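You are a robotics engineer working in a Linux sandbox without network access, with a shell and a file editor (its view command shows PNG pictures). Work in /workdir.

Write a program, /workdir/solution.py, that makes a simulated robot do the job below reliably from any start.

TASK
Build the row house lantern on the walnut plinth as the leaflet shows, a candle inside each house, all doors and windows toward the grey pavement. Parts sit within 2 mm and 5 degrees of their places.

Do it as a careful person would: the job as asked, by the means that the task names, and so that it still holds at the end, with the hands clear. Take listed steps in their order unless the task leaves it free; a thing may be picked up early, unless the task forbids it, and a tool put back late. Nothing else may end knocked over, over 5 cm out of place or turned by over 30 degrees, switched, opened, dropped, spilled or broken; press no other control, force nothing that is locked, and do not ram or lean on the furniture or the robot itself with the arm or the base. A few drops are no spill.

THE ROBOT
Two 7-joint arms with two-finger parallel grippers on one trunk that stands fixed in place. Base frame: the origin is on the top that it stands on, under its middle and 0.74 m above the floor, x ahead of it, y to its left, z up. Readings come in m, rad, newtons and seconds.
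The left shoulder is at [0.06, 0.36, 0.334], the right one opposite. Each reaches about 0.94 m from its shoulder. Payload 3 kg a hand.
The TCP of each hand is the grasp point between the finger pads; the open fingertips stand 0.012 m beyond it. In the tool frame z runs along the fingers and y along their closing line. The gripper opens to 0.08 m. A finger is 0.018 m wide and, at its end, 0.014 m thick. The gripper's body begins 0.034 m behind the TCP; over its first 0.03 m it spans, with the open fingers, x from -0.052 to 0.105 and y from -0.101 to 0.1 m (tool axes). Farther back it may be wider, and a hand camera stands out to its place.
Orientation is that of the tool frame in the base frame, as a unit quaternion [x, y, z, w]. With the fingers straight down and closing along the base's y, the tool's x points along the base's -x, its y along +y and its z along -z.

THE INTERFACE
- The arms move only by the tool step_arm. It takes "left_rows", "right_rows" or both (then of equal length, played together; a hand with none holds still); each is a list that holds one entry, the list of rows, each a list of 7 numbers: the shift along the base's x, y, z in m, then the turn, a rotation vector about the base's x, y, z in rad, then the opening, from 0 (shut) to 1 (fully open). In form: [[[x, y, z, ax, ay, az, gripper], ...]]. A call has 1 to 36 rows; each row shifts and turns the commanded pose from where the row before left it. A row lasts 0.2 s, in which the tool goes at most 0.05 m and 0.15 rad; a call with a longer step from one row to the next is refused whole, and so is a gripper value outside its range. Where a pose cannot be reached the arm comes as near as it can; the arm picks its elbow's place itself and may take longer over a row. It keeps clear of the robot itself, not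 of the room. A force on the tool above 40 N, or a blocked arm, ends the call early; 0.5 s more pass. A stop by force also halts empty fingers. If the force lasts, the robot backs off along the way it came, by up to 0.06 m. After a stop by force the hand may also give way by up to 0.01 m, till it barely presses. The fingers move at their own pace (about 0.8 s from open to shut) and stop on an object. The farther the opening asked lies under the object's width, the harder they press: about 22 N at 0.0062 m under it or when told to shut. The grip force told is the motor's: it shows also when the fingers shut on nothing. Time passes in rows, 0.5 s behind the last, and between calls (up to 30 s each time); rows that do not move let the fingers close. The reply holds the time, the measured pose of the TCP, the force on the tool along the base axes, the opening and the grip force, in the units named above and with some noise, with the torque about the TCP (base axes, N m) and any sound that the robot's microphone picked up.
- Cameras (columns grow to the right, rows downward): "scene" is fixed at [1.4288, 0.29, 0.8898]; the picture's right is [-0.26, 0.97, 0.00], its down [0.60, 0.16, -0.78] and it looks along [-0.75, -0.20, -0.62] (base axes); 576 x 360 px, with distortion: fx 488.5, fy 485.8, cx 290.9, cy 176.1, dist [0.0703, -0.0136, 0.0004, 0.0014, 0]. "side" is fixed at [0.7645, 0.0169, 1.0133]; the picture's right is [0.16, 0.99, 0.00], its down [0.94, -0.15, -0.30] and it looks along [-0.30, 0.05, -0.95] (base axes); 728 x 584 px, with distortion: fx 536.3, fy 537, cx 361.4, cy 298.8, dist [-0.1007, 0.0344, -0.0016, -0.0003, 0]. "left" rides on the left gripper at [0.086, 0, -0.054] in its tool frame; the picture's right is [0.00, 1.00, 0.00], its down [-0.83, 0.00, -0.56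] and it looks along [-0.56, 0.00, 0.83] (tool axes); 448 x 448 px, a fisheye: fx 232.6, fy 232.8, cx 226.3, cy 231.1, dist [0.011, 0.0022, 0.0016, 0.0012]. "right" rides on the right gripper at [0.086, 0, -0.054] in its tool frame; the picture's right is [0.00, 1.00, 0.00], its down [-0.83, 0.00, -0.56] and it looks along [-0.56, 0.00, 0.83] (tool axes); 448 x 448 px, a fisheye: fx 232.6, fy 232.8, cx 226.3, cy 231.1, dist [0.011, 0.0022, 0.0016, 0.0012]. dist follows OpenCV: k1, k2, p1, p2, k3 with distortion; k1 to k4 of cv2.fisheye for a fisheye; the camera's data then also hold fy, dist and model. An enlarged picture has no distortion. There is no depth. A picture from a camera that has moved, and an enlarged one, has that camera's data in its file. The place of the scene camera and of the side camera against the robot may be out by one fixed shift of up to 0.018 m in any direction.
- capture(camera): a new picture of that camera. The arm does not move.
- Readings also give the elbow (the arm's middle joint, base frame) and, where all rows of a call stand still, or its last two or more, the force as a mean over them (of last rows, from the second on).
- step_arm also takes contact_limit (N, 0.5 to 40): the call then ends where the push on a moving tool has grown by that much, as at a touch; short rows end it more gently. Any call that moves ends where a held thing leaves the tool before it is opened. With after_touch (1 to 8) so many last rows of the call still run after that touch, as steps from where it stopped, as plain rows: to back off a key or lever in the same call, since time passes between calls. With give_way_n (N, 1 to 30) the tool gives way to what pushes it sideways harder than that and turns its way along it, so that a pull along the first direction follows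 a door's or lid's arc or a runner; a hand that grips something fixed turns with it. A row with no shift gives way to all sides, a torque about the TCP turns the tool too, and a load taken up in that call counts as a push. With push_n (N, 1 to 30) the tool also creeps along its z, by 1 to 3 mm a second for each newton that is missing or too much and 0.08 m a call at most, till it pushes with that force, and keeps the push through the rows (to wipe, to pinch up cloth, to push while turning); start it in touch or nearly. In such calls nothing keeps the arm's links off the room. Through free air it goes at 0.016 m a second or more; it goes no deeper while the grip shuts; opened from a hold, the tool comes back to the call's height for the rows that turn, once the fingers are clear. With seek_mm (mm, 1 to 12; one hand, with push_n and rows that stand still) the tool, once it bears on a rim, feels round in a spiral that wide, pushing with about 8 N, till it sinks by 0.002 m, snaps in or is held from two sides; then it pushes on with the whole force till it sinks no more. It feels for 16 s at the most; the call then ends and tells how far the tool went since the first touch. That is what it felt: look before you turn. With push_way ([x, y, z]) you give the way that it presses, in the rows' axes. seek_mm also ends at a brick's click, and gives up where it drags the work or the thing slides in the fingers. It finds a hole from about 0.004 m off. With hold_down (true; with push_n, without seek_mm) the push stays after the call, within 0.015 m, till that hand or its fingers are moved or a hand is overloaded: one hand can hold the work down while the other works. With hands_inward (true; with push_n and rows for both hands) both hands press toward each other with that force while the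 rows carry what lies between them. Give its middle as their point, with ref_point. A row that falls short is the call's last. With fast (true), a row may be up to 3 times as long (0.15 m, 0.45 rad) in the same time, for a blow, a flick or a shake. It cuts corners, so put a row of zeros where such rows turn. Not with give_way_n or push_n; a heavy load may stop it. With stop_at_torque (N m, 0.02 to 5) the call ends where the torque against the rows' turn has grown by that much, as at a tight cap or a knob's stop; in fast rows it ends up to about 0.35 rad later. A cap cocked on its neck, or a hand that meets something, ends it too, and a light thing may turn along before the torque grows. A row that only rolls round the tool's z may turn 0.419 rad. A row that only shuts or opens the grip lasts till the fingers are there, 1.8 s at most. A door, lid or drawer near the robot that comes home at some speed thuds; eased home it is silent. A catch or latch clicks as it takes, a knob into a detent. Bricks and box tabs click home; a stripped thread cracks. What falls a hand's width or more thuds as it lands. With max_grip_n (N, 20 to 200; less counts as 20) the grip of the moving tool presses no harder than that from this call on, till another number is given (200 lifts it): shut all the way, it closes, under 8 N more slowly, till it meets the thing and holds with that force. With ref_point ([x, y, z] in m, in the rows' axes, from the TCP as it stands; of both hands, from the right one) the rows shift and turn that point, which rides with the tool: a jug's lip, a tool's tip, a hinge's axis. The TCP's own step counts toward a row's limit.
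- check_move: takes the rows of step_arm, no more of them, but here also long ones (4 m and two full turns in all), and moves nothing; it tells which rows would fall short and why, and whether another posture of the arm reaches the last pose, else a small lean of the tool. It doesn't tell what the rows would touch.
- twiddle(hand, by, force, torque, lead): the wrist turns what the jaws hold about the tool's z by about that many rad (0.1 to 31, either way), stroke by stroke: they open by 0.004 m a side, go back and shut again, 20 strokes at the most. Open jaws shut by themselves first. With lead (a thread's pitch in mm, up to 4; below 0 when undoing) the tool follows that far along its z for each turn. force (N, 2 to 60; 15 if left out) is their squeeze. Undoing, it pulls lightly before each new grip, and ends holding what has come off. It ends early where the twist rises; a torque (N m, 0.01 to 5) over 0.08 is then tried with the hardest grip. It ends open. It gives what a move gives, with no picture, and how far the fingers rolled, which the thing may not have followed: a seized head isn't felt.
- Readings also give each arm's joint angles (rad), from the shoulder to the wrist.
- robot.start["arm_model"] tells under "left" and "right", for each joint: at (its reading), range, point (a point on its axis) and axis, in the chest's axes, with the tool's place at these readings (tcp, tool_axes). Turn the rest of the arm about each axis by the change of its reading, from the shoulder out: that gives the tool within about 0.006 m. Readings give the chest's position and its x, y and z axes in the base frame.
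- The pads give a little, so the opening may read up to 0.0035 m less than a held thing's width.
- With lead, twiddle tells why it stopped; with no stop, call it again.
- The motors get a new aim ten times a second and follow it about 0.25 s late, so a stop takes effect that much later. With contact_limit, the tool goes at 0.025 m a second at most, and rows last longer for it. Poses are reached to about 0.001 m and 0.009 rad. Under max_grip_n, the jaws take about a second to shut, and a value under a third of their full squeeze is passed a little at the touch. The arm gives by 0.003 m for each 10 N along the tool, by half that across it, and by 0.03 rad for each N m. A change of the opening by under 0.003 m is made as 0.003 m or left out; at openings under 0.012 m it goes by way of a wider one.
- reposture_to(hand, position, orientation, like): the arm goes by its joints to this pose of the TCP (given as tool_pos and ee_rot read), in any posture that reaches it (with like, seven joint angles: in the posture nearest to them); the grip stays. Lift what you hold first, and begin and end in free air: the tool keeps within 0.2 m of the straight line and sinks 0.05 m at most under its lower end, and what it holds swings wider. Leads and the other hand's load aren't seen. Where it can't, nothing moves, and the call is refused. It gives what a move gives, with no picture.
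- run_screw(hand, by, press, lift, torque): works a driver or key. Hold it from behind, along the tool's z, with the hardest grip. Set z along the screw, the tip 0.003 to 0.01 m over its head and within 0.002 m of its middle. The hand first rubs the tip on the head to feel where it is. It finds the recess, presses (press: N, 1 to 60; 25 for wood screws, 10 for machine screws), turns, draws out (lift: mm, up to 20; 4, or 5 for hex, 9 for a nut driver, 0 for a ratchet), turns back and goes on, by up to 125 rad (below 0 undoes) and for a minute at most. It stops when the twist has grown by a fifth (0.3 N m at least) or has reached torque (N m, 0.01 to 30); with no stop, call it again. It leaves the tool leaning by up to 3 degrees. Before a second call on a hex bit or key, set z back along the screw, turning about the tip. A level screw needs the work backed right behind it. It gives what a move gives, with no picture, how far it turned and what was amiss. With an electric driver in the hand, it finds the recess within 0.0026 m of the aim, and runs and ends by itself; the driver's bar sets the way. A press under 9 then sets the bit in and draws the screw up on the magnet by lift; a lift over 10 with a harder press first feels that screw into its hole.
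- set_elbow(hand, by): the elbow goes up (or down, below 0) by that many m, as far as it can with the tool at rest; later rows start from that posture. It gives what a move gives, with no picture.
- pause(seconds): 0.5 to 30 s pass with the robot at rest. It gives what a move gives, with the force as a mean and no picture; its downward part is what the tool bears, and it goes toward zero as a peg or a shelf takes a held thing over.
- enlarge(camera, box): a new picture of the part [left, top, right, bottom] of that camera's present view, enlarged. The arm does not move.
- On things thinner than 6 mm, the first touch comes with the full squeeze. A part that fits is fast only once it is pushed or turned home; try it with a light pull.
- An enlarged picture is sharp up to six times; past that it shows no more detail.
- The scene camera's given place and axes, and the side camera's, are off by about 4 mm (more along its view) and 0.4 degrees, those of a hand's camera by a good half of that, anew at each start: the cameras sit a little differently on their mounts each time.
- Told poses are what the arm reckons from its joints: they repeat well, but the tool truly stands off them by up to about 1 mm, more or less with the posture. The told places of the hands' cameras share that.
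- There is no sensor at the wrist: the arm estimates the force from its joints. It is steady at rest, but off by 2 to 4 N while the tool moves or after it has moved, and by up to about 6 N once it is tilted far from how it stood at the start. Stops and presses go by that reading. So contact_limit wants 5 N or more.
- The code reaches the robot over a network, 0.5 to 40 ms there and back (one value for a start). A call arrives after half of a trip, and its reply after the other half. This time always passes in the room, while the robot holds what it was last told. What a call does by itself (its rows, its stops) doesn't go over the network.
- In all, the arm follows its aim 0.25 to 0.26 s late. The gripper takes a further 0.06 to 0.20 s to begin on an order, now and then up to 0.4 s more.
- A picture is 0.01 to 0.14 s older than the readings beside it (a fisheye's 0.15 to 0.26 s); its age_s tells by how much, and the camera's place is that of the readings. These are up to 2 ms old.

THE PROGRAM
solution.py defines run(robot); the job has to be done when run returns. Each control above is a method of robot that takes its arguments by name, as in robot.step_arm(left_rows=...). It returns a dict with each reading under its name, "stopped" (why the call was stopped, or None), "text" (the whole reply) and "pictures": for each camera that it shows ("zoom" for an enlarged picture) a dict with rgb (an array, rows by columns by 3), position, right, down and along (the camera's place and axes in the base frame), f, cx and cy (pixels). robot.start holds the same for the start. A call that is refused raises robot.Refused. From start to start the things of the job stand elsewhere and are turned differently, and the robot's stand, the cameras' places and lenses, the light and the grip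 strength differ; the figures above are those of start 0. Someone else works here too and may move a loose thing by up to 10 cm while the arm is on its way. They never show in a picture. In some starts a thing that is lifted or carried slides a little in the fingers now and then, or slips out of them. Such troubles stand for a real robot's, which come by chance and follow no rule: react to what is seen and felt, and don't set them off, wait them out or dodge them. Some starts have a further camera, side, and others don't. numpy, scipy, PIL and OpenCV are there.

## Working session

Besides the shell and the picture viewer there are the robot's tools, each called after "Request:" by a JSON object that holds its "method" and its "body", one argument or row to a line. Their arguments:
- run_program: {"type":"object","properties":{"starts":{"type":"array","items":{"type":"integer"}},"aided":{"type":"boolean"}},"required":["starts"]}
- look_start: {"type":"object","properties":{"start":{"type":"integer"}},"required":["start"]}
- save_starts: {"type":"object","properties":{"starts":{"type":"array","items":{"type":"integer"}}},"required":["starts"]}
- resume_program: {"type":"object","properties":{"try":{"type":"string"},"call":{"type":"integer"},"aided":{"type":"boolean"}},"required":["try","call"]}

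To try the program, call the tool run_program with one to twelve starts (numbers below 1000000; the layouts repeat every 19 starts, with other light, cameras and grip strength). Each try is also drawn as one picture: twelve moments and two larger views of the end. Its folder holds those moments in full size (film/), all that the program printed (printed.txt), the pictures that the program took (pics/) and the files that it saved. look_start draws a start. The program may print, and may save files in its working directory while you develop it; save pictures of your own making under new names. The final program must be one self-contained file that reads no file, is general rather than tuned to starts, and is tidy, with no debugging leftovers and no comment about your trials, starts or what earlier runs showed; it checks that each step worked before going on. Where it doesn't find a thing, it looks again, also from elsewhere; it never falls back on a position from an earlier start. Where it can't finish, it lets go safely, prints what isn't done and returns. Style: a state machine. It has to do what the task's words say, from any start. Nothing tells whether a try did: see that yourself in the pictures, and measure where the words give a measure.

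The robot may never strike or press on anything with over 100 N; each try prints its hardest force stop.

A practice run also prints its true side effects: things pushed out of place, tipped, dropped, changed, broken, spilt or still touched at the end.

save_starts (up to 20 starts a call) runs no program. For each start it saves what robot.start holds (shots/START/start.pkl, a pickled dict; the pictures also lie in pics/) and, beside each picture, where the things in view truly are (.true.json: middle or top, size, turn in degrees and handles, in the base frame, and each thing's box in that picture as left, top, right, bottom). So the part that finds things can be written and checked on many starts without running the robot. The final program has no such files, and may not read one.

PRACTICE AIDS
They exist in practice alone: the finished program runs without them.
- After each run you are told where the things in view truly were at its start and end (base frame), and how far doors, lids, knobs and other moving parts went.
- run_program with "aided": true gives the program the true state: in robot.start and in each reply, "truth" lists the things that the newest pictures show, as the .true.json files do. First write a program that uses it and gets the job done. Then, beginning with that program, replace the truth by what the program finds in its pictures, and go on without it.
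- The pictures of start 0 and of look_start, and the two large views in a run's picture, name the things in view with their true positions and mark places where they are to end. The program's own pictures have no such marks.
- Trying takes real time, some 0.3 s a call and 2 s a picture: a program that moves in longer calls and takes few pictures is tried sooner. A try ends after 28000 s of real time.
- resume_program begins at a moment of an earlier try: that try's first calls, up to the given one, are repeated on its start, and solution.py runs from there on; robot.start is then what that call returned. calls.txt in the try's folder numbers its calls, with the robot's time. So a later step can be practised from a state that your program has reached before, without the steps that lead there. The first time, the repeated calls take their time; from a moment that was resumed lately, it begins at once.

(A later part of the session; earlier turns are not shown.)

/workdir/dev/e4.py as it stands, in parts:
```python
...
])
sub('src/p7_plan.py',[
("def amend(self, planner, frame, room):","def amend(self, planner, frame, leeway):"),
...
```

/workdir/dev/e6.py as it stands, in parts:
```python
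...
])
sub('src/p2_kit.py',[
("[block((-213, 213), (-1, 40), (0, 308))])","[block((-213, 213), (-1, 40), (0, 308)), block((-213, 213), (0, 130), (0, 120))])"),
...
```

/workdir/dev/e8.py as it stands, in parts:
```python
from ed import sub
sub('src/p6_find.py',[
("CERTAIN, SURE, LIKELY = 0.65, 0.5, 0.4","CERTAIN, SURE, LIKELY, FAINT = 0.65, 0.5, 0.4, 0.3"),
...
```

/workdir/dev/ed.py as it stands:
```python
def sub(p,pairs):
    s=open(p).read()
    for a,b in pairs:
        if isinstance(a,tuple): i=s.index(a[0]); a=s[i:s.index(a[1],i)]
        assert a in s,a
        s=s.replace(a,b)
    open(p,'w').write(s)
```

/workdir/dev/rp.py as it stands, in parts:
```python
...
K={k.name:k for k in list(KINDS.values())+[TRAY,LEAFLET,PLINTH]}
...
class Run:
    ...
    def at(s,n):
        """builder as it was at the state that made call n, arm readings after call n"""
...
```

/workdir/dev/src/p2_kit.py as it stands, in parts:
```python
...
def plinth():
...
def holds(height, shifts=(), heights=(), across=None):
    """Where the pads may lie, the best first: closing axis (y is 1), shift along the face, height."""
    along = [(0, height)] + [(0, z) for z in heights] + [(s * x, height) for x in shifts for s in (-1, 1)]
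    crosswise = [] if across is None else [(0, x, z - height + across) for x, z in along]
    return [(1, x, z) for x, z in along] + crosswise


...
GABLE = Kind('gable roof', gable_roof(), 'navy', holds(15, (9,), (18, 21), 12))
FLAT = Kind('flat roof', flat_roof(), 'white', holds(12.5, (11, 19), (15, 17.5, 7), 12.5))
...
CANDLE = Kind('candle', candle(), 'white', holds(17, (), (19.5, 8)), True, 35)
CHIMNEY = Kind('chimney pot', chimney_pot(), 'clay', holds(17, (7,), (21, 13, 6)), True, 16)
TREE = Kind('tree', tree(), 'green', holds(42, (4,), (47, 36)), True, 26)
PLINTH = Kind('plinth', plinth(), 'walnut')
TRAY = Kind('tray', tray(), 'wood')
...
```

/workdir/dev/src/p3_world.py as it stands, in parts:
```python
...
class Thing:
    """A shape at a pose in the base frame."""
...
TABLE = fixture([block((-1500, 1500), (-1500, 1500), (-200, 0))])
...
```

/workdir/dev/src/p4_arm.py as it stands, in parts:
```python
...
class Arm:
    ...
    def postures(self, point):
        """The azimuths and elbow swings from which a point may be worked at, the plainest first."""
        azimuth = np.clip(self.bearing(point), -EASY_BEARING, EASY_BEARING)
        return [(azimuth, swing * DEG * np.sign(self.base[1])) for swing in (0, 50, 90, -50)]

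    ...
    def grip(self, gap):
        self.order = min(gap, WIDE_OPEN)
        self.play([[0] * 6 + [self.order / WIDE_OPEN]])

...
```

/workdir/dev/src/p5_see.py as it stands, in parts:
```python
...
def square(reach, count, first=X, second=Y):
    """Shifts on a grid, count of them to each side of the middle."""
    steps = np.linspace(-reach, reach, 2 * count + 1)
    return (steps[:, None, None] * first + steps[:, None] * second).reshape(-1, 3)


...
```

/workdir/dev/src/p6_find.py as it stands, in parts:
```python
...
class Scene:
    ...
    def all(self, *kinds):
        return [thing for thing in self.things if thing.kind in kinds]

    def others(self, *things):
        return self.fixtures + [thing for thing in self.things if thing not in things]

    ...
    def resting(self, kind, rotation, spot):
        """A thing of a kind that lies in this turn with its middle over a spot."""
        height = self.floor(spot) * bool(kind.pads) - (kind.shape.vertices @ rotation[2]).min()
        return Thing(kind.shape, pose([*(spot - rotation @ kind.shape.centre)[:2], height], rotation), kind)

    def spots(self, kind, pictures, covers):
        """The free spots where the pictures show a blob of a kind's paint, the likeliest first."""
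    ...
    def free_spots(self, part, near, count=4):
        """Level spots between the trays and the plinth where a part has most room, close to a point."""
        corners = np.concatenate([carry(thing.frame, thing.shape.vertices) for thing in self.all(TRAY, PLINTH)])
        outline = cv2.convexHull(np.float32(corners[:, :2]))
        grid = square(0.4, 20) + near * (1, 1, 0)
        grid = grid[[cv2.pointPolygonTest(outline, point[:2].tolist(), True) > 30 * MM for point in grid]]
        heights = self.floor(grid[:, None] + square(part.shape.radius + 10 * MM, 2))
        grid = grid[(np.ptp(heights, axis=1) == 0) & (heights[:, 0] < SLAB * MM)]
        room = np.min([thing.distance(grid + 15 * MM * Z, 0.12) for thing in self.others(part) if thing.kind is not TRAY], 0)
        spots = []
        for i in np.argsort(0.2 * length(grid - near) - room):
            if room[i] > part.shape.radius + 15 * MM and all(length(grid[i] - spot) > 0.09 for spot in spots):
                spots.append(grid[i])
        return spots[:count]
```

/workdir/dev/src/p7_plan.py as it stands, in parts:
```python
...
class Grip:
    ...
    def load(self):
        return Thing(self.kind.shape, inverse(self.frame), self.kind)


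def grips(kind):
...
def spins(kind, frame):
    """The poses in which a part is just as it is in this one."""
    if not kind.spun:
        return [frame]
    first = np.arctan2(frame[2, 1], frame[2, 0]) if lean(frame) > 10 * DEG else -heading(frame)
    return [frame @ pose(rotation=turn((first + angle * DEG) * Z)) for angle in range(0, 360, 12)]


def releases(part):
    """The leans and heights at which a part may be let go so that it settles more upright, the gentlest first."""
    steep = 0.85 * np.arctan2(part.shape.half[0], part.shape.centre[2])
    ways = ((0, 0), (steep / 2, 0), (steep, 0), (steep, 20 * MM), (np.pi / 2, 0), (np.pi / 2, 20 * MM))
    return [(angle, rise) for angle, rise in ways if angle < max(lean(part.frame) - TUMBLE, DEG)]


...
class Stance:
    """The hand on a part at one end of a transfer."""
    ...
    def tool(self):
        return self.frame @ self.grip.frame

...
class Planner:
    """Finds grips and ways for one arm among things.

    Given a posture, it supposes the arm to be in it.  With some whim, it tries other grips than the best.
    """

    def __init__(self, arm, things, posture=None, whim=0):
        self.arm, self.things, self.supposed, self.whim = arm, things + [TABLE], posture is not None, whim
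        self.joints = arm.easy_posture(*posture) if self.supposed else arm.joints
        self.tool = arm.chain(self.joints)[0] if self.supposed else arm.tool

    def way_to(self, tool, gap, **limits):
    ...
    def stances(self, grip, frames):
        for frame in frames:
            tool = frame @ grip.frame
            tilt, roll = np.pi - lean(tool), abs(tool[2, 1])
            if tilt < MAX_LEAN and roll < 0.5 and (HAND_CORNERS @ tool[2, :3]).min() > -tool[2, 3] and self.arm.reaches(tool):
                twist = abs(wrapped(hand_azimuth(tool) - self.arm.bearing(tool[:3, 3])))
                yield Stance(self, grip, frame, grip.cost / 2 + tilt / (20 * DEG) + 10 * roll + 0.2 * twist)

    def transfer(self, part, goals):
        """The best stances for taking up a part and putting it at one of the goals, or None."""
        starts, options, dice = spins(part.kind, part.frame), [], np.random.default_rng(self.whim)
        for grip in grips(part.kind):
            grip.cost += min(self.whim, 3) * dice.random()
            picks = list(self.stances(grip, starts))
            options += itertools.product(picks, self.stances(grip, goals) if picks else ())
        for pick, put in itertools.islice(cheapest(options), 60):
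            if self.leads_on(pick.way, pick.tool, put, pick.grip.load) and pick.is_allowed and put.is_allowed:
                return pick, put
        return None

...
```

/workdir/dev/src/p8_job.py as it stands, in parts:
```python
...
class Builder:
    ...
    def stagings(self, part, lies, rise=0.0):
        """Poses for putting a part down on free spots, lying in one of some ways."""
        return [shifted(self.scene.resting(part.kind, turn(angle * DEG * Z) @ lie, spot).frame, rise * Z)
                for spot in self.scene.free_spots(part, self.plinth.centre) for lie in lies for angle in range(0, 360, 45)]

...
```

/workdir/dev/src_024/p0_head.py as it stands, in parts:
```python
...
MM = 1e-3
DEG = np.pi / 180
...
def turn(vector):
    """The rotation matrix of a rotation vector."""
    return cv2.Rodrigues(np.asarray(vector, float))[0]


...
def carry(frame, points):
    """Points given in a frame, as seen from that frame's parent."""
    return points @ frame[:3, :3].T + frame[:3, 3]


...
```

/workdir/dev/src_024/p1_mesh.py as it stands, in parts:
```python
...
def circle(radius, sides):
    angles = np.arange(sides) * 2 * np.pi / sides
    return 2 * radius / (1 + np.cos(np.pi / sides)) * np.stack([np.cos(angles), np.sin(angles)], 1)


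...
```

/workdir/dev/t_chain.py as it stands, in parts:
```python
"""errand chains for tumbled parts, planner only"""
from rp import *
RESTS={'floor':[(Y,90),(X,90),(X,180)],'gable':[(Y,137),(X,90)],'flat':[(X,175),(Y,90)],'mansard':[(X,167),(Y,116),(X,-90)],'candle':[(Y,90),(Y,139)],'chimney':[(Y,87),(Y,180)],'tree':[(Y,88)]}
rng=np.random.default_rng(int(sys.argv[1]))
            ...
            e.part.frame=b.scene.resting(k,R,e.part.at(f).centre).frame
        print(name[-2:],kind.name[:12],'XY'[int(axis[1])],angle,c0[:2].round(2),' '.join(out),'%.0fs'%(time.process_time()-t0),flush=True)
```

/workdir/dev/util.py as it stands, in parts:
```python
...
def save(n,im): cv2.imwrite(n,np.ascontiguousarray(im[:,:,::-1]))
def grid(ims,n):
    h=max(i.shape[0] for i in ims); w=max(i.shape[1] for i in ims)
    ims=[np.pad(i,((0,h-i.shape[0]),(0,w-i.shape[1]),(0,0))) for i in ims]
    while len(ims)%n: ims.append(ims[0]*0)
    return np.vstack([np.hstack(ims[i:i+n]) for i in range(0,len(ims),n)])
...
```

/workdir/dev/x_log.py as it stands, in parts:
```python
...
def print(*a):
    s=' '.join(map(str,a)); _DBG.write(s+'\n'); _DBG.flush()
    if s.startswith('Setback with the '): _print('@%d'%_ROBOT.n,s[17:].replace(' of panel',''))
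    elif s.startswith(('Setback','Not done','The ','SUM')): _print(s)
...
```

```bash
cd /workdir/dev; python3 - <<'E'
from ed import sub
sub('src/p7_plan.py',[
("        self.arm, self.things, self.supposed, self.whim = arm, things + [TABLE], posture is not None, whim\n","        self.arm, self.things, self.supposed = arm, things + [TABLE], posture is not None\n        self.whim, self.dice = min(whim, 3), np.random.default_rng(whim)\n"),
("yield Stance(self, grip, frame, grip.cost / 2 + tilt / (20 * DEG) + 10 * roll + 0.2 * twist)","cost = grip.cost / 2 + tilt / (20 * DEG) + 10 * roll + 0.2 * twist\n                yield Stance(self, grip, frame, cost + self.whim * self.dice.random() / 2)"),
("starts, options, dice = spins(part.kind, part.frame), [], np.random.default_rng(self.whim)","starts, options = spins(part.kind, part.frame), []"),
("            grip.cost += min(self.whim, 3) * dice.random()\n",""),
("it tries other grips than the best","it tries other stances than the best")])
sub('src/p6_find.py',[("""        \"\"\"Level spots between the trays and the plinth where a part has most room, close to a point.\"\"\"
        corners = np.concatenate([carry(thing.frame, thing.shape.vertices) for thing in self.all(TRAY, PLINTH)])
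        outline = cv2.convexHull(np.float32(corners[:, :2]))
""","""        \"\"\"Level spots amid the things on the table where a part has most room, close to a point.\"\"\"
        corners = np.concatenate([carry(thing.frame, thing.shape.vertices) for thing in self.things])
        outline = cv2.convexHull(np.float32(corners[corners[:, 2] < 20 * MM, :2]))
""")])
sub('t_chain.py',[("        print(name[-2:]","        if 'NONE' in out: pickle.dump((name,sn['n'],[(t.kind.name,t.frame) for t in b.scene.things],b.scene.things.index(part)),open('/tmp/none_%s_%d.pkl'%(name[-2:],sn['step']),'wb'))\n        print(name[-2:]"),("        out=[];","        if os.environ.get('ONLY','') not in kind.name: continue\n        out=[];"),("from rp import *","from rp import *\nimport os")])
E
cat > t_map.py <<'E'
from rp import *
ims=[]
for f in sys.argv[1:]:
    name,n,things,i=pickle.load(open(f,'rb')); b=Run(name).at(n); b.scene.things=[Thing(K[k].shape,fr,K[k]) for k,fr in things]; part=b.scene.things[i]
    im=np.full((440,440,3),255,np.uint8); c=part.centre; S=900
    def px(P): return np.int32(np.stack([220-(P[:,1]-c[1])*S,220-(P[:,0]-c[0])*S],1))
    for t in b.scene.others():
        for pr in t.shape.prisms:
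            V=np.array(list(itertools.product((-1,1),repeat=3)))*pr[3:6]+pr[:3]
            cv2.polylines(im,[cv2.convexHull(px(carry(t.frame,V)))],True,(255,0,0) if t is part else (0,0,0),1)
    for s in b.scene.free_spots(part,b.scene.all(PLINTH)[0].centre): cv2.circle(im,tuple(px(s[None])[0].tolist()),5,(0,160,0),-1)
    P=Planner(b.arms[0],b.scene.others(part),b.arms[0].postures(c)[0]); st=[s for g in grips(part.kind) for s in P.stances(g,spins(part.kind,part.frame))]
    op=[s for s in st if s.opening]; print(f,len(st),'stances',len(op),'open',sum(bool(s.way) for s in op[:50]),'ways'); ims.append(im)
save('/tmp/a.png',grid(ims,3))
E
export OMP_NUM_THREADS=1; rm -f /tmp/none_*; (for k in ground chimney mansard; do ONLY=$k timeout 200 python3 t_chain.py 1 023_start23 023_start25 023_start27; done > /tmp/o1 2>&1 &) ; for k in chimney gable flat; do ONLY=$k timeout 150 python3 t_chain.py 2 022_start19 023_start31 023_start32 ; done > /tmp/o2 2>&1; paste /tmp/o1 /tmp/o2; python3 t_map.py /tmp/none_*
```

```text
23 red ground f X 90 [ 0.21 -0.25] l0 lF 0s	19 chimney pot Y 87 [0.55 0.19] lF 3s
25 red ground f X 180 [ 0.19 -0.26] NONE 3s	19 chimney pot Y 180 [0.81 0.17] l90^ lF 4s
27 red ground f X 90 [ 0.24 -0.22] l0 lF 0s	31 chimney pot Y 87 [0.47 0.34] NONE 12s
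23 chimney pot Y 87 [0.52 0.37] l*0 NONE 18s	31 chimney pot Y 180 [0.68 0.29] l90^ lF 4s
23 chimney pot Y 180 [0.52 0.4 ] l90^ lF 4s	32 chimney pot Y 87 [0.54 0.29] l31 lF 6s
25 chimney pot Y 180 [0.58 0.26] l90^ lF 4s	32 chimney pot Y 180 [0.67 0.19] l90^ lF 4s
25 chimney pot Y 87 [0.64 0.31] lF 0s	19 gable roof X 90 [0.64 0.12] l25 lF 3s
27 chimney pot Y 87 [0.54 0.39] NONE 8s	31 gable roof Y 137 [0.6  0.16] l49 lF 1s
27 chimney pot Y 180 [0.57 0.36] l90^ lF 4s	32 gable roof Y 137 [0.59 0.16] l90 l90 l90 l90 l90 l90 24s
23 mansard roof Y 116 [ 0.08 -0.16] NONE 56s	19 flat roof X 175 [ 0.27 -0.11] l175 l175 l175 l175 l175 l90 65s
25 mansard roof X -90 [ 0.06 -0.15] l49 lF 8s	31 flat roof X 175 [ 0.24 -0.11] l90 l58 lF 20s
27 mansard roof Y 116 [ 0.09 -0.18] l24 lF 1s	32 flat roof X 175 [ 0.21 -0.13] l90 l29 lF 18s
/tmp/none_23_11.pkl 96 stances 30 open 0 ways
/tmp/none_23_13.pkl 288 stances 0 open 0 ways
/tmp/none_25_3.pkl 296 stances 8 open 6 ways
/tmp/none_27_13.pkl 288 stances 0 open 0 ways
/tmp/none_31_13.pkl 288 stances 0 open 0 ways
```

View /tmp/a.png

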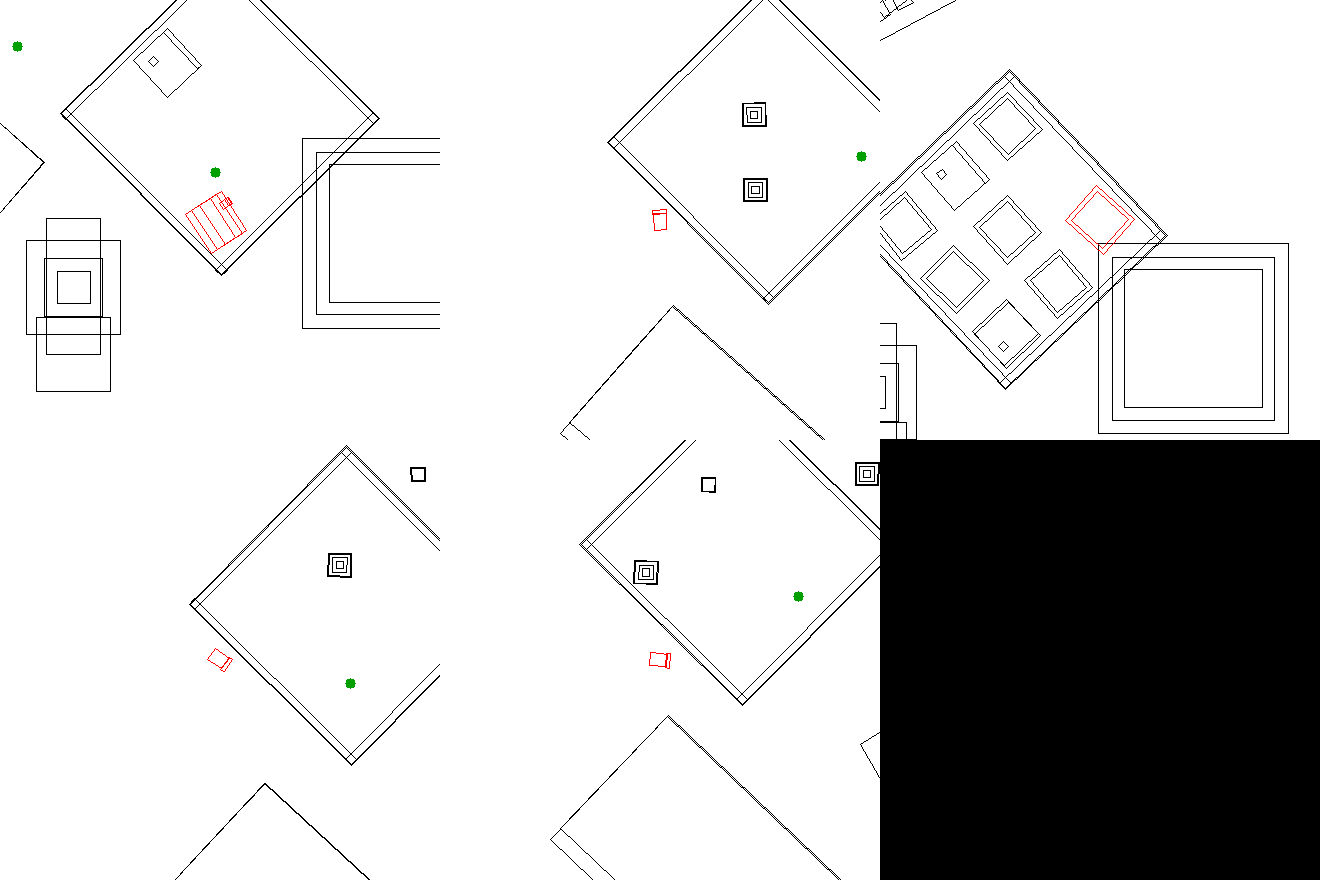

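```bash
cd /workdir/dev; python3 - <<'E'
from ed import sub
sub('src/p2_kit.py',[("holds(17, (7,), (21, 13, 6))","holds(17, (7, 10, 14), (21, 13, 6))")])
sub('src/p6_find.py',[("square(part.shape.radius + 10 * MM, 2)","square(part.shape.radius, 2)"),("room[i] > part.shape.radius + 15 * MM","room[i] > part.shape.radius + 5 * MM")])
E
cat > /tmp/t1.py <<'E'
import sys; sys.path.insert(0,'/workdir/dev')
from rp import *
r=Run('023_start32'); sn=[s for s in r.snaps if s['state']=='plan' and s['step']==10][0]; r.snaps=[sn|{'n':0}]; b=r.at(sn['n'])
part=b.part=b.scene.all(GABLE)[0]; spots=b.scene.free_spots(part,b.plinth.centre); print(np.round(spots,2))
for kind,R in ((GABLE,turn(137*DEG*Y)),(FLAT,turn(175*DEG*X))):
  part.kind,part.shape=kind,kind.shape
  for yaw in (0,45,90,135,180,225,270,315):
    part.frame=b.scene.resting(kind,turn(yaw*DEG*Z)@R,spots[0]).frame; arm=b.arms[0]
    P=Planner(arm,b.scene.others(part),arm.postures(part.centre)[0]); op=[s for g in grips(kind) for s in P.stances(g,[part.frame]) if s.opening]
    T=lambda s:round(np.arcsin(s.tool[2,0])/DEG)
    ok=[T(s) for s in op if s.way]
    res=[]
    for a,rise in releases(part)[2:]:
        x=P.transfer(part,b.stagings(part,[turn(a*ax) for ax in (Y,-Y,X,-X)],rise)); res.append(x and (T(x[0]),T(x[1])))
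    print(kind.name,yaw,min(map(T,op)),max(map(T,op)),'ways',min(ok),max(ok),res,flush=True)
E
OMP_NUM_THREADS=1 timeout 550 python3 /tmp/t1.py
```

```text
[[ 0.39 -0.09  0.  ]
 [ 0.37  0.17  0.  ]
 [ 0.21 -0.23  0.  ]
 [ 0.21  0.05  0.  ]]
gable roof 0 -27 57 ways -27 57 [(-27, 61), (-27, 61), (-17, 30), (-17, 30)]
gable roof 45 -23 43 ways -13 43 [None, None, (3, 50), (3, 50)]
gable roof 90 -33 53 ways -33 53 [None, None, (17, -30), (17, -30)]
gable roof 135 -33 53 ways -33 53 [None, None, (3, 50), (7, -40)]
gable roof 180 -33 53 ways -33 53 [None, None, (13, 60), (13, 60)]
gable roof 225 -27 47 ways -7 47 [(47, -41), (47, -41), (-7, 40), (-7, 40)]
gable roof 270 -27 57 ways -27 57 [(-27, 61), (-27, 61), (-17, 30), (-17, 30)]
gable roof 315 -27 57 ways -27 57 [(-27, 61), (-27, 61), (-17, 30), (-17, 30)]
flat roof 0 -25 45 ways -25 45 [None, None, (-25, 60), (-25, 60)]
flat roof 45 -25 45 ways -25 45 [None, None, (-25, 60), (-25, 60)]
flat roof 90 -25 45 ways -25 45 [None, None, (-25, 60), (-25, 60)]
flat roof 135 -25 35 ways -10 35 [None, None, None, None]
flat roof 180 -25 45 ways -25 45 [None, None, None, None]
flat roof 225 -25 45 ways -25 45 [None, None, None, None]
flat roof 270 -25 45 ways -25 45 [None, None, None, None]
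flat roof 315 -25 35 ways -10 35 [None, None, None, None]
```

```bash
cd /workdir/dev; ls; wc -l src/*.py; cat src/p0_head.py
```

```text
all_big.sh
all_st.sh
base.py
build.py
col.sh
e1.py
e2.py
e3.py
e4.py
e5.py
e6.py
e7.py
e8.py
ed.py
fin.py
kin0.py
meas.py
mont.py
mont2.py
moves.py
off.py
par1.pkl
par2.pkl
rp.py
scene_10.pkl
scene_13.pkl
scene_15.pkl
scene_24.pkl
scene_3.pkl
scene_8.pkl
sf1.py
sf2.py
sf3.py
sf4.py
shapefit.py
src
src_019
src_021
src_024
stats.py
t_arm.py
t_balls.py
t_bias.py
t_big.py
t_big2.py
t_big3.py
t_blk.py
t_cal.py
t_cal2.py
t_chain.py
t_col.py
t_es.py
t_find.py
t_find2.py
t_find3.py
t_fp.py
t_fp2.py
t_fp3.py
t_free.py
t_grip.py
t_held.py
t_held2.py
t_map.py
t_mast.py
t_mast2.py
t_nr.py
t_off.py
t_off2.py
t_peg.py
t_pl.py
t_plan.py
t_q.py
t_rel.py
t_rel2.py
t_sh.py
t_st.py
t_sv.py
t_time.py
t_track.py
t_track2.py
t_ver.py
t_why.py
t_why2.py
t_why3.py
t_why4.py
tr1.py
util.py
vw.py
x_fault.py
x_log.py
x_mast.py
x_survey.py
x_trim.py
    92 src/p0_head.py
   141 src/p1_mesh.py
   145 src/p2_kit.py
    83 src/p3_world.py
   258 src/p4_arm.py
   413 src/p5_see.py
   156 src/p6_find.py
   212 src/p7_plan.py
   573 src/p8_job.py
  2073 total
"""Builds the row house lantern on its plinth.

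The hand cameras find every thing by fitting a model of its edges and colours to
enlarged pictures.  A planner tests each grip against models of the arms and of all
that stands on the table.  A state machine takes the parts in the leaflet's order:
locate, plan, grasp, carry, seat, verify.
"""
import heapq
import itertools
from collections import Counter
from dataclasses import dataclass
from enum import Enum, auto
from functools import cached_property, lru_cache

import cv2
import numpy as np
from scipy.linalg import block_diag
from scipy.spatial.transform import Rotation

MM = 1e-3
DEG = np.pi / 180
X, Y, Z = np.eye(3)


# ---------------------------------------------------------------- poses

def turn(vector):
    """The rotation matrix of a rotation vector."""
    return cv2.Rodrigues(np.asarray(vector, float))[0]


def turn_between(start, end):
    """The rotation vector that takes one rotation matrix to another."""
    return Rotation.from_matrix(end @ start.T).as_rotvec()


def pose(position=(0, 0, 0), rotation=np.eye(3)):
    result = np.eye(4)
    result[:3, :3], result[:3, 3] = rotation, position
    return result


def inverse(frame):
    return pose(-frame[:3, :3].T @ frame[:3, 3], frame[:3, :3].T)


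def carry(frame, points):
    """Points given in a frame, as seen from that frame's parent."""
    return points @ frame[:3, :3].T + frame[:3, 3]


def shifted(frame, shift):
    return pose(frame[:3, 3] + shift, frame[:3, :3])


def nudged(frame, step, pivot):
    """A frame shifted by step[:3] and turned by step[3:] about a pivot."""
    rotation = turn(step[3:])
    return pose(pivot + step[:3] + rotation @ (frame[:3, 3] - pivot), rotation @ frame[:3, :3])


def heading(frame):
    return np.arctan2(frame[1, 0] - frame[0, 1], frame[0, 0] + frame[1, 1])


def level(azimuth):
    return np.array([np.cos(azimuth), np.sin(azimuth), 0])


def levelled(frame):
    return pose(frame[:3, 3], turn(heading(frame) * Z))


def lean(frame):
    """The angle between a frame's z and the vertical."""
    return np.arccos(np.clip(frame[2, 2], -1, 1))


def wrapped(angle):
    return (angle + np.pi) % (2 * np.pi) - np.pi


def length(vectors):
    return np.linalg.norm(vectors, axis=-1)


def unit(vectors):
    return vectors / (length(vectors)[..., None] + 1e-15)


def dots(first, second):
    return np.einsum('...i,...i', first, second)
```

```bash
cd /workdir/dev; cat src/p7_plan.py
```

```text
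# ---------------------------------------------------------------- planning grips

MAX_LEAN, TUMBLE = 62 * DEG, 30 * DEG
MARGINS, AMPLE = ((6 * MM, 0.0), (3.5 * MM, 1.0), (2 * MM, 2.5)), 3 * MM


@dataclass(eq=False)
class Grip:
    """How the fingers hold a part: the tool's pose in the part's frame."""
    kind: Kind
    frame: np.ndarray
    width: float
    cost: float = 0.0

    @property
    def load(self):
        return Thing(self.kind.shape, inverse(self.frame), self.kind)


def grips(kind):
    for rank, (axis, shift, height) in enumerate(kind.pads):
        centre = np.array([shift, 0, height] if axis else [0, shift, height]) * MM
        for azimuth in (0,) if kind.spun else (0, 180) if axis else (90, -90):
            for tilt in range(-180, 180, 10):
                rotation = hand_turn(azimuth * DEG, tilt * DEG)
                seen_end_on = kind.spun and 10 < tilt < 110
                yield Grip(kind, pose(centre - PAD_CENTRE * rotation[:, 2], rotation), kind.widths[axis],
                           0.6 * rank + 5 * seen_end_on)


def spins(kind, frame):
    """The poses in which a part is just as it is in this one."""
    if not kind.spun:
        return [frame]
    first = np.arctan2(frame[2, 1], frame[2, 0]) if lean(frame) > 10 * DEG else -heading(frame)
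    return [frame @ pose(rotation=turn((first + angle * DEG) * Z)) for angle in range(0, 360, 12)]


def releases(part):
    """The leans and heights at which a part may be let go so that it settles more upright, the gentlest first."""
    steep = 0.85 * np.arctan2(part.shape.half[0], part.shape.centre[2])
    ways = ((0, 0), (steep / 2, 0), (steep, 0), (steep, 20 * MM), (np.pi / 2, 0), (np.pi / 2, 20 * MM))
    return [(angle, rise) for angle, rise in ways if angle < max(lean(part.frame) - TUMBLE, DEG)]


def hovers(tool):
    """Poses above one of the tool from which the camera sees past a held part to where it goes."""
    tilt = np.arcsin(tool[2, 0])
    back = np.clip(60 * MM * np.tan(min(37 * DEG + tilt, 80 * DEG)), 0, 80 * MM) * level(hand_azimuth(tool))
    return [shifted(tool, rise * MM * Z - share * back) for rise in (60, 80, 110, 150) for share in (1, 0.5, 1.5, 0)]


@dataclass(eq=False)
class Stance:
    """The hand on a part at one end of a transfer."""
    planner: 'Planner'
    grip: Grip
    frame: np.ndarray
    cost: float

    @property
    def tool(self):
        return self.frame @ self.grip.frame

    @cached_property
    def opening(self):
        """The widest gap for which the fingers have room, with the cost of its tightness; or None."""
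        for margin, cost in MARGINS:
            gap = self.grip.width + 2 * margin
            points = carry(self.tool, hand_points(gap))
            room = clearance(self.planner.things, points, reach=AMPLE)
            if room > 0.45 * margin and clearance([self.grip.load.at(self.frame)], points, reach=AMPLE) > 0.45 * margin:
                return gap, cost + 1.5 * (AMPLE - room) / MM
        return None

    @property
    def gap(self):
        return self.opening[0]

    @cached_property
    def way(self):
        return self.planner.way_to(self.tool, self.gap)

    @cached_property
    def is_allowed(self):
        return self.planner.allows(self.way)

    def amend(self, planner, frame, leeway):
        """Takes a newly measured pose but keeps the gap; tells whether the hand still gets there."""
        self.frame = frame
        self.way = planner.way_to(self.tool, self.gap, leeway=leeway)
        return self.way is not None and planner.allows(self.way)


def cheapest(options):
    """Those of the options (tuples of stances) that the hand has room for and the arm a way to, by cost."""
    queue = [(sum(stance.cost for stance in option), i, False) for i, option in enumerate(options)]
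    heapq.heapify(queue)
    while queue:
        cost, i, measured = heapq.heappop(queue)
        if not measured and all(stance.opening for stance in options[i]):
            heapq.heappush(queue, (cost + sum(stance.opening[1] for stance in options[i]), i, True))
        elif measured and all(stance.way for stance in options[i]):
            yield options[i]


class Planner:
    """Finds grips and ways for one arm among things.

    Given a posture, it supposes the arm to be in it.  With some whim, it tries other stances than the best.
    """

    def __init__(self, arm, things, posture=None, whim=0):
        self.arm, self.things, self.supposed = arm, things + [TABLE], posture is not None
        self.whim, self.dice = min(whim, 3), np.random.default_rng(whim)
        self.joints = arm.easy_posture(*posture) if self.supposed else arm.joints
        self.tool = arm.chain(self.joints)[0] if self.supposed else arm.tool

    def way_to(self, tool, gap, **limits):
        return self.arm.route(self.joints, self.tool, tool, self.things, gap, self.arm.load, **limits)

    def leads_on(self, way, tool, stance, load):
        """Whether a stance can be taken from a pose of the tool at the end of a way."""
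        return self.arm.route(way.posture, tool, stance.tool, self.things, stance.gap, load) is not None

    def allows(self, way):
        return self.supposed or self.arm.can_drive(way.poses)

    def visit(self, tools, ceiling, then):
        """A way to the first of these poses that has room round it and leads on to a given stance, or None."""
        arm = self.arm
        points = bulk_points(arm.gap, arm.load)
        for tool in tools:
            if arm.reaches(tool) and sweeps_clear(self.things, [tool], points, LINK_ROOM):
                way = self.way_to(tool, arm.gap, ceiling=ceiling)
                if way and (then is None or self.leads_on(way, tool, then, arm.load)) and self.allows(way):
                    return way
        return None

    def stances(self, grip, frames):
        for frame in frames:
            tool = frame @ grip.frame
            tilt, roll = np.pi - lean(tool), abs(tool[2, 1])
            if tilt < MAX_LEAN and roll < 0.5 and (HAND_CORNERS @ tool[2, :3]).min() > -tool[2, 3] and self.arm.reaches(tool):
                twist = abs(wrapped(hand_azimuth(tool) - self.arm.bearing(tool[:3, 3])))
                cost = grip.cost / 2 + tilt / (20 * DEG) + 10 * roll + 0.2 * twist
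                yield Stance(self, grip, frame, cost + self.whim * self.dice.random() / 2)

    def transfer(self, part, goals):
        """The best stances for taking up a part and putting it at one of the goals, or None."""
        starts, options = spins(part.kind, part.frame), []
        for grip in grips(part.kind):
            picks = list(self.stances(grip, starts))
            options += itertools.product(picks, self.stances(grip, goals) if picks else ())
        for pick, put in itertools.islice(cheapest(options), 60):
            if self.leads_on(pick.way, pick.tool, put, pick.grip.load) and pick.is_allowed and put.is_allowed:
                return pick, put
        return None

    def delivery(self, grip, goals):
        """The best stance for putting the held part at one of the goals, and a way to above it; or None."""
        options = [(put,) for put in self.stances(grip, goals)]
        for put, in itertools.islice(cheapest(options), 60):
            way = self.visit(hovers(put.tool), LOOSE, put)
            if way and put.is_allowed:
                return put, way
        return None


# ---------------------------------------------------------------- the leaflet's steps

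@dataclass(eq=False)
class Step:
    """One part's place in the plinth's frame, its panel on the leaflet and the step just under it."""
    panel: int
    kind: Kind
    place: np.ndarray
    under: 'Step' = None

    def __str__(self):
        return f'the {self.kind.name} of panel {self.panel}'

    @property
    def support(self):
        """The step that this one mates with; None for the plinth."""
        return self.under if self.under and self.under.kind is not CANDLE else None

    def rests_on(self, other):
        return self.under is not None and (self.under is other or self.under.rests_on(other))


def leaflet_steps():
    steps, tops = [], {}

    def add(panel, kind, house, x=0, y=0, z=0):
        place = pose(np.array([(house - 1) * PITCH + x, ROW + y, SLAB + z]) * MM)
        tops[house] = Step(panel, kind, place, tops.get(house))
        steps.append(tops[house])

    eaves = GROUND_HEIGHT + UPPER_HEIGHT
    for house in range(3):
        add(2, CANDLE, house, z=DISC)
    for panel, kinds, height in ((3, GROUND, 0), (4, UPPER, GROUND_HEIGHT)):
        for house, paint in enumerate(COLOURS):
            add(panel, kinds[paint], house, z=height)
    add(5, UPPER['teal'], 1, z=eaves)
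    add(6, GABLE, 0, z=eaves)
    add(6, MANSARD, 2, z=eaves)
    add(6, FLAT, 1, z=eaves + UPPER_HEIGHT)
    add(7, CHIMNEY, 2, *MANSARD_PEG + eaves * Z)
    add(7, CHIMNEY, 1, *FLAT_PEG + (eaves + UPPER_HEIGHT) * Z)
    return steps + [Step(8, TREE, pose(np.array(where) * MM)) for where in TREE_PEGS]
```

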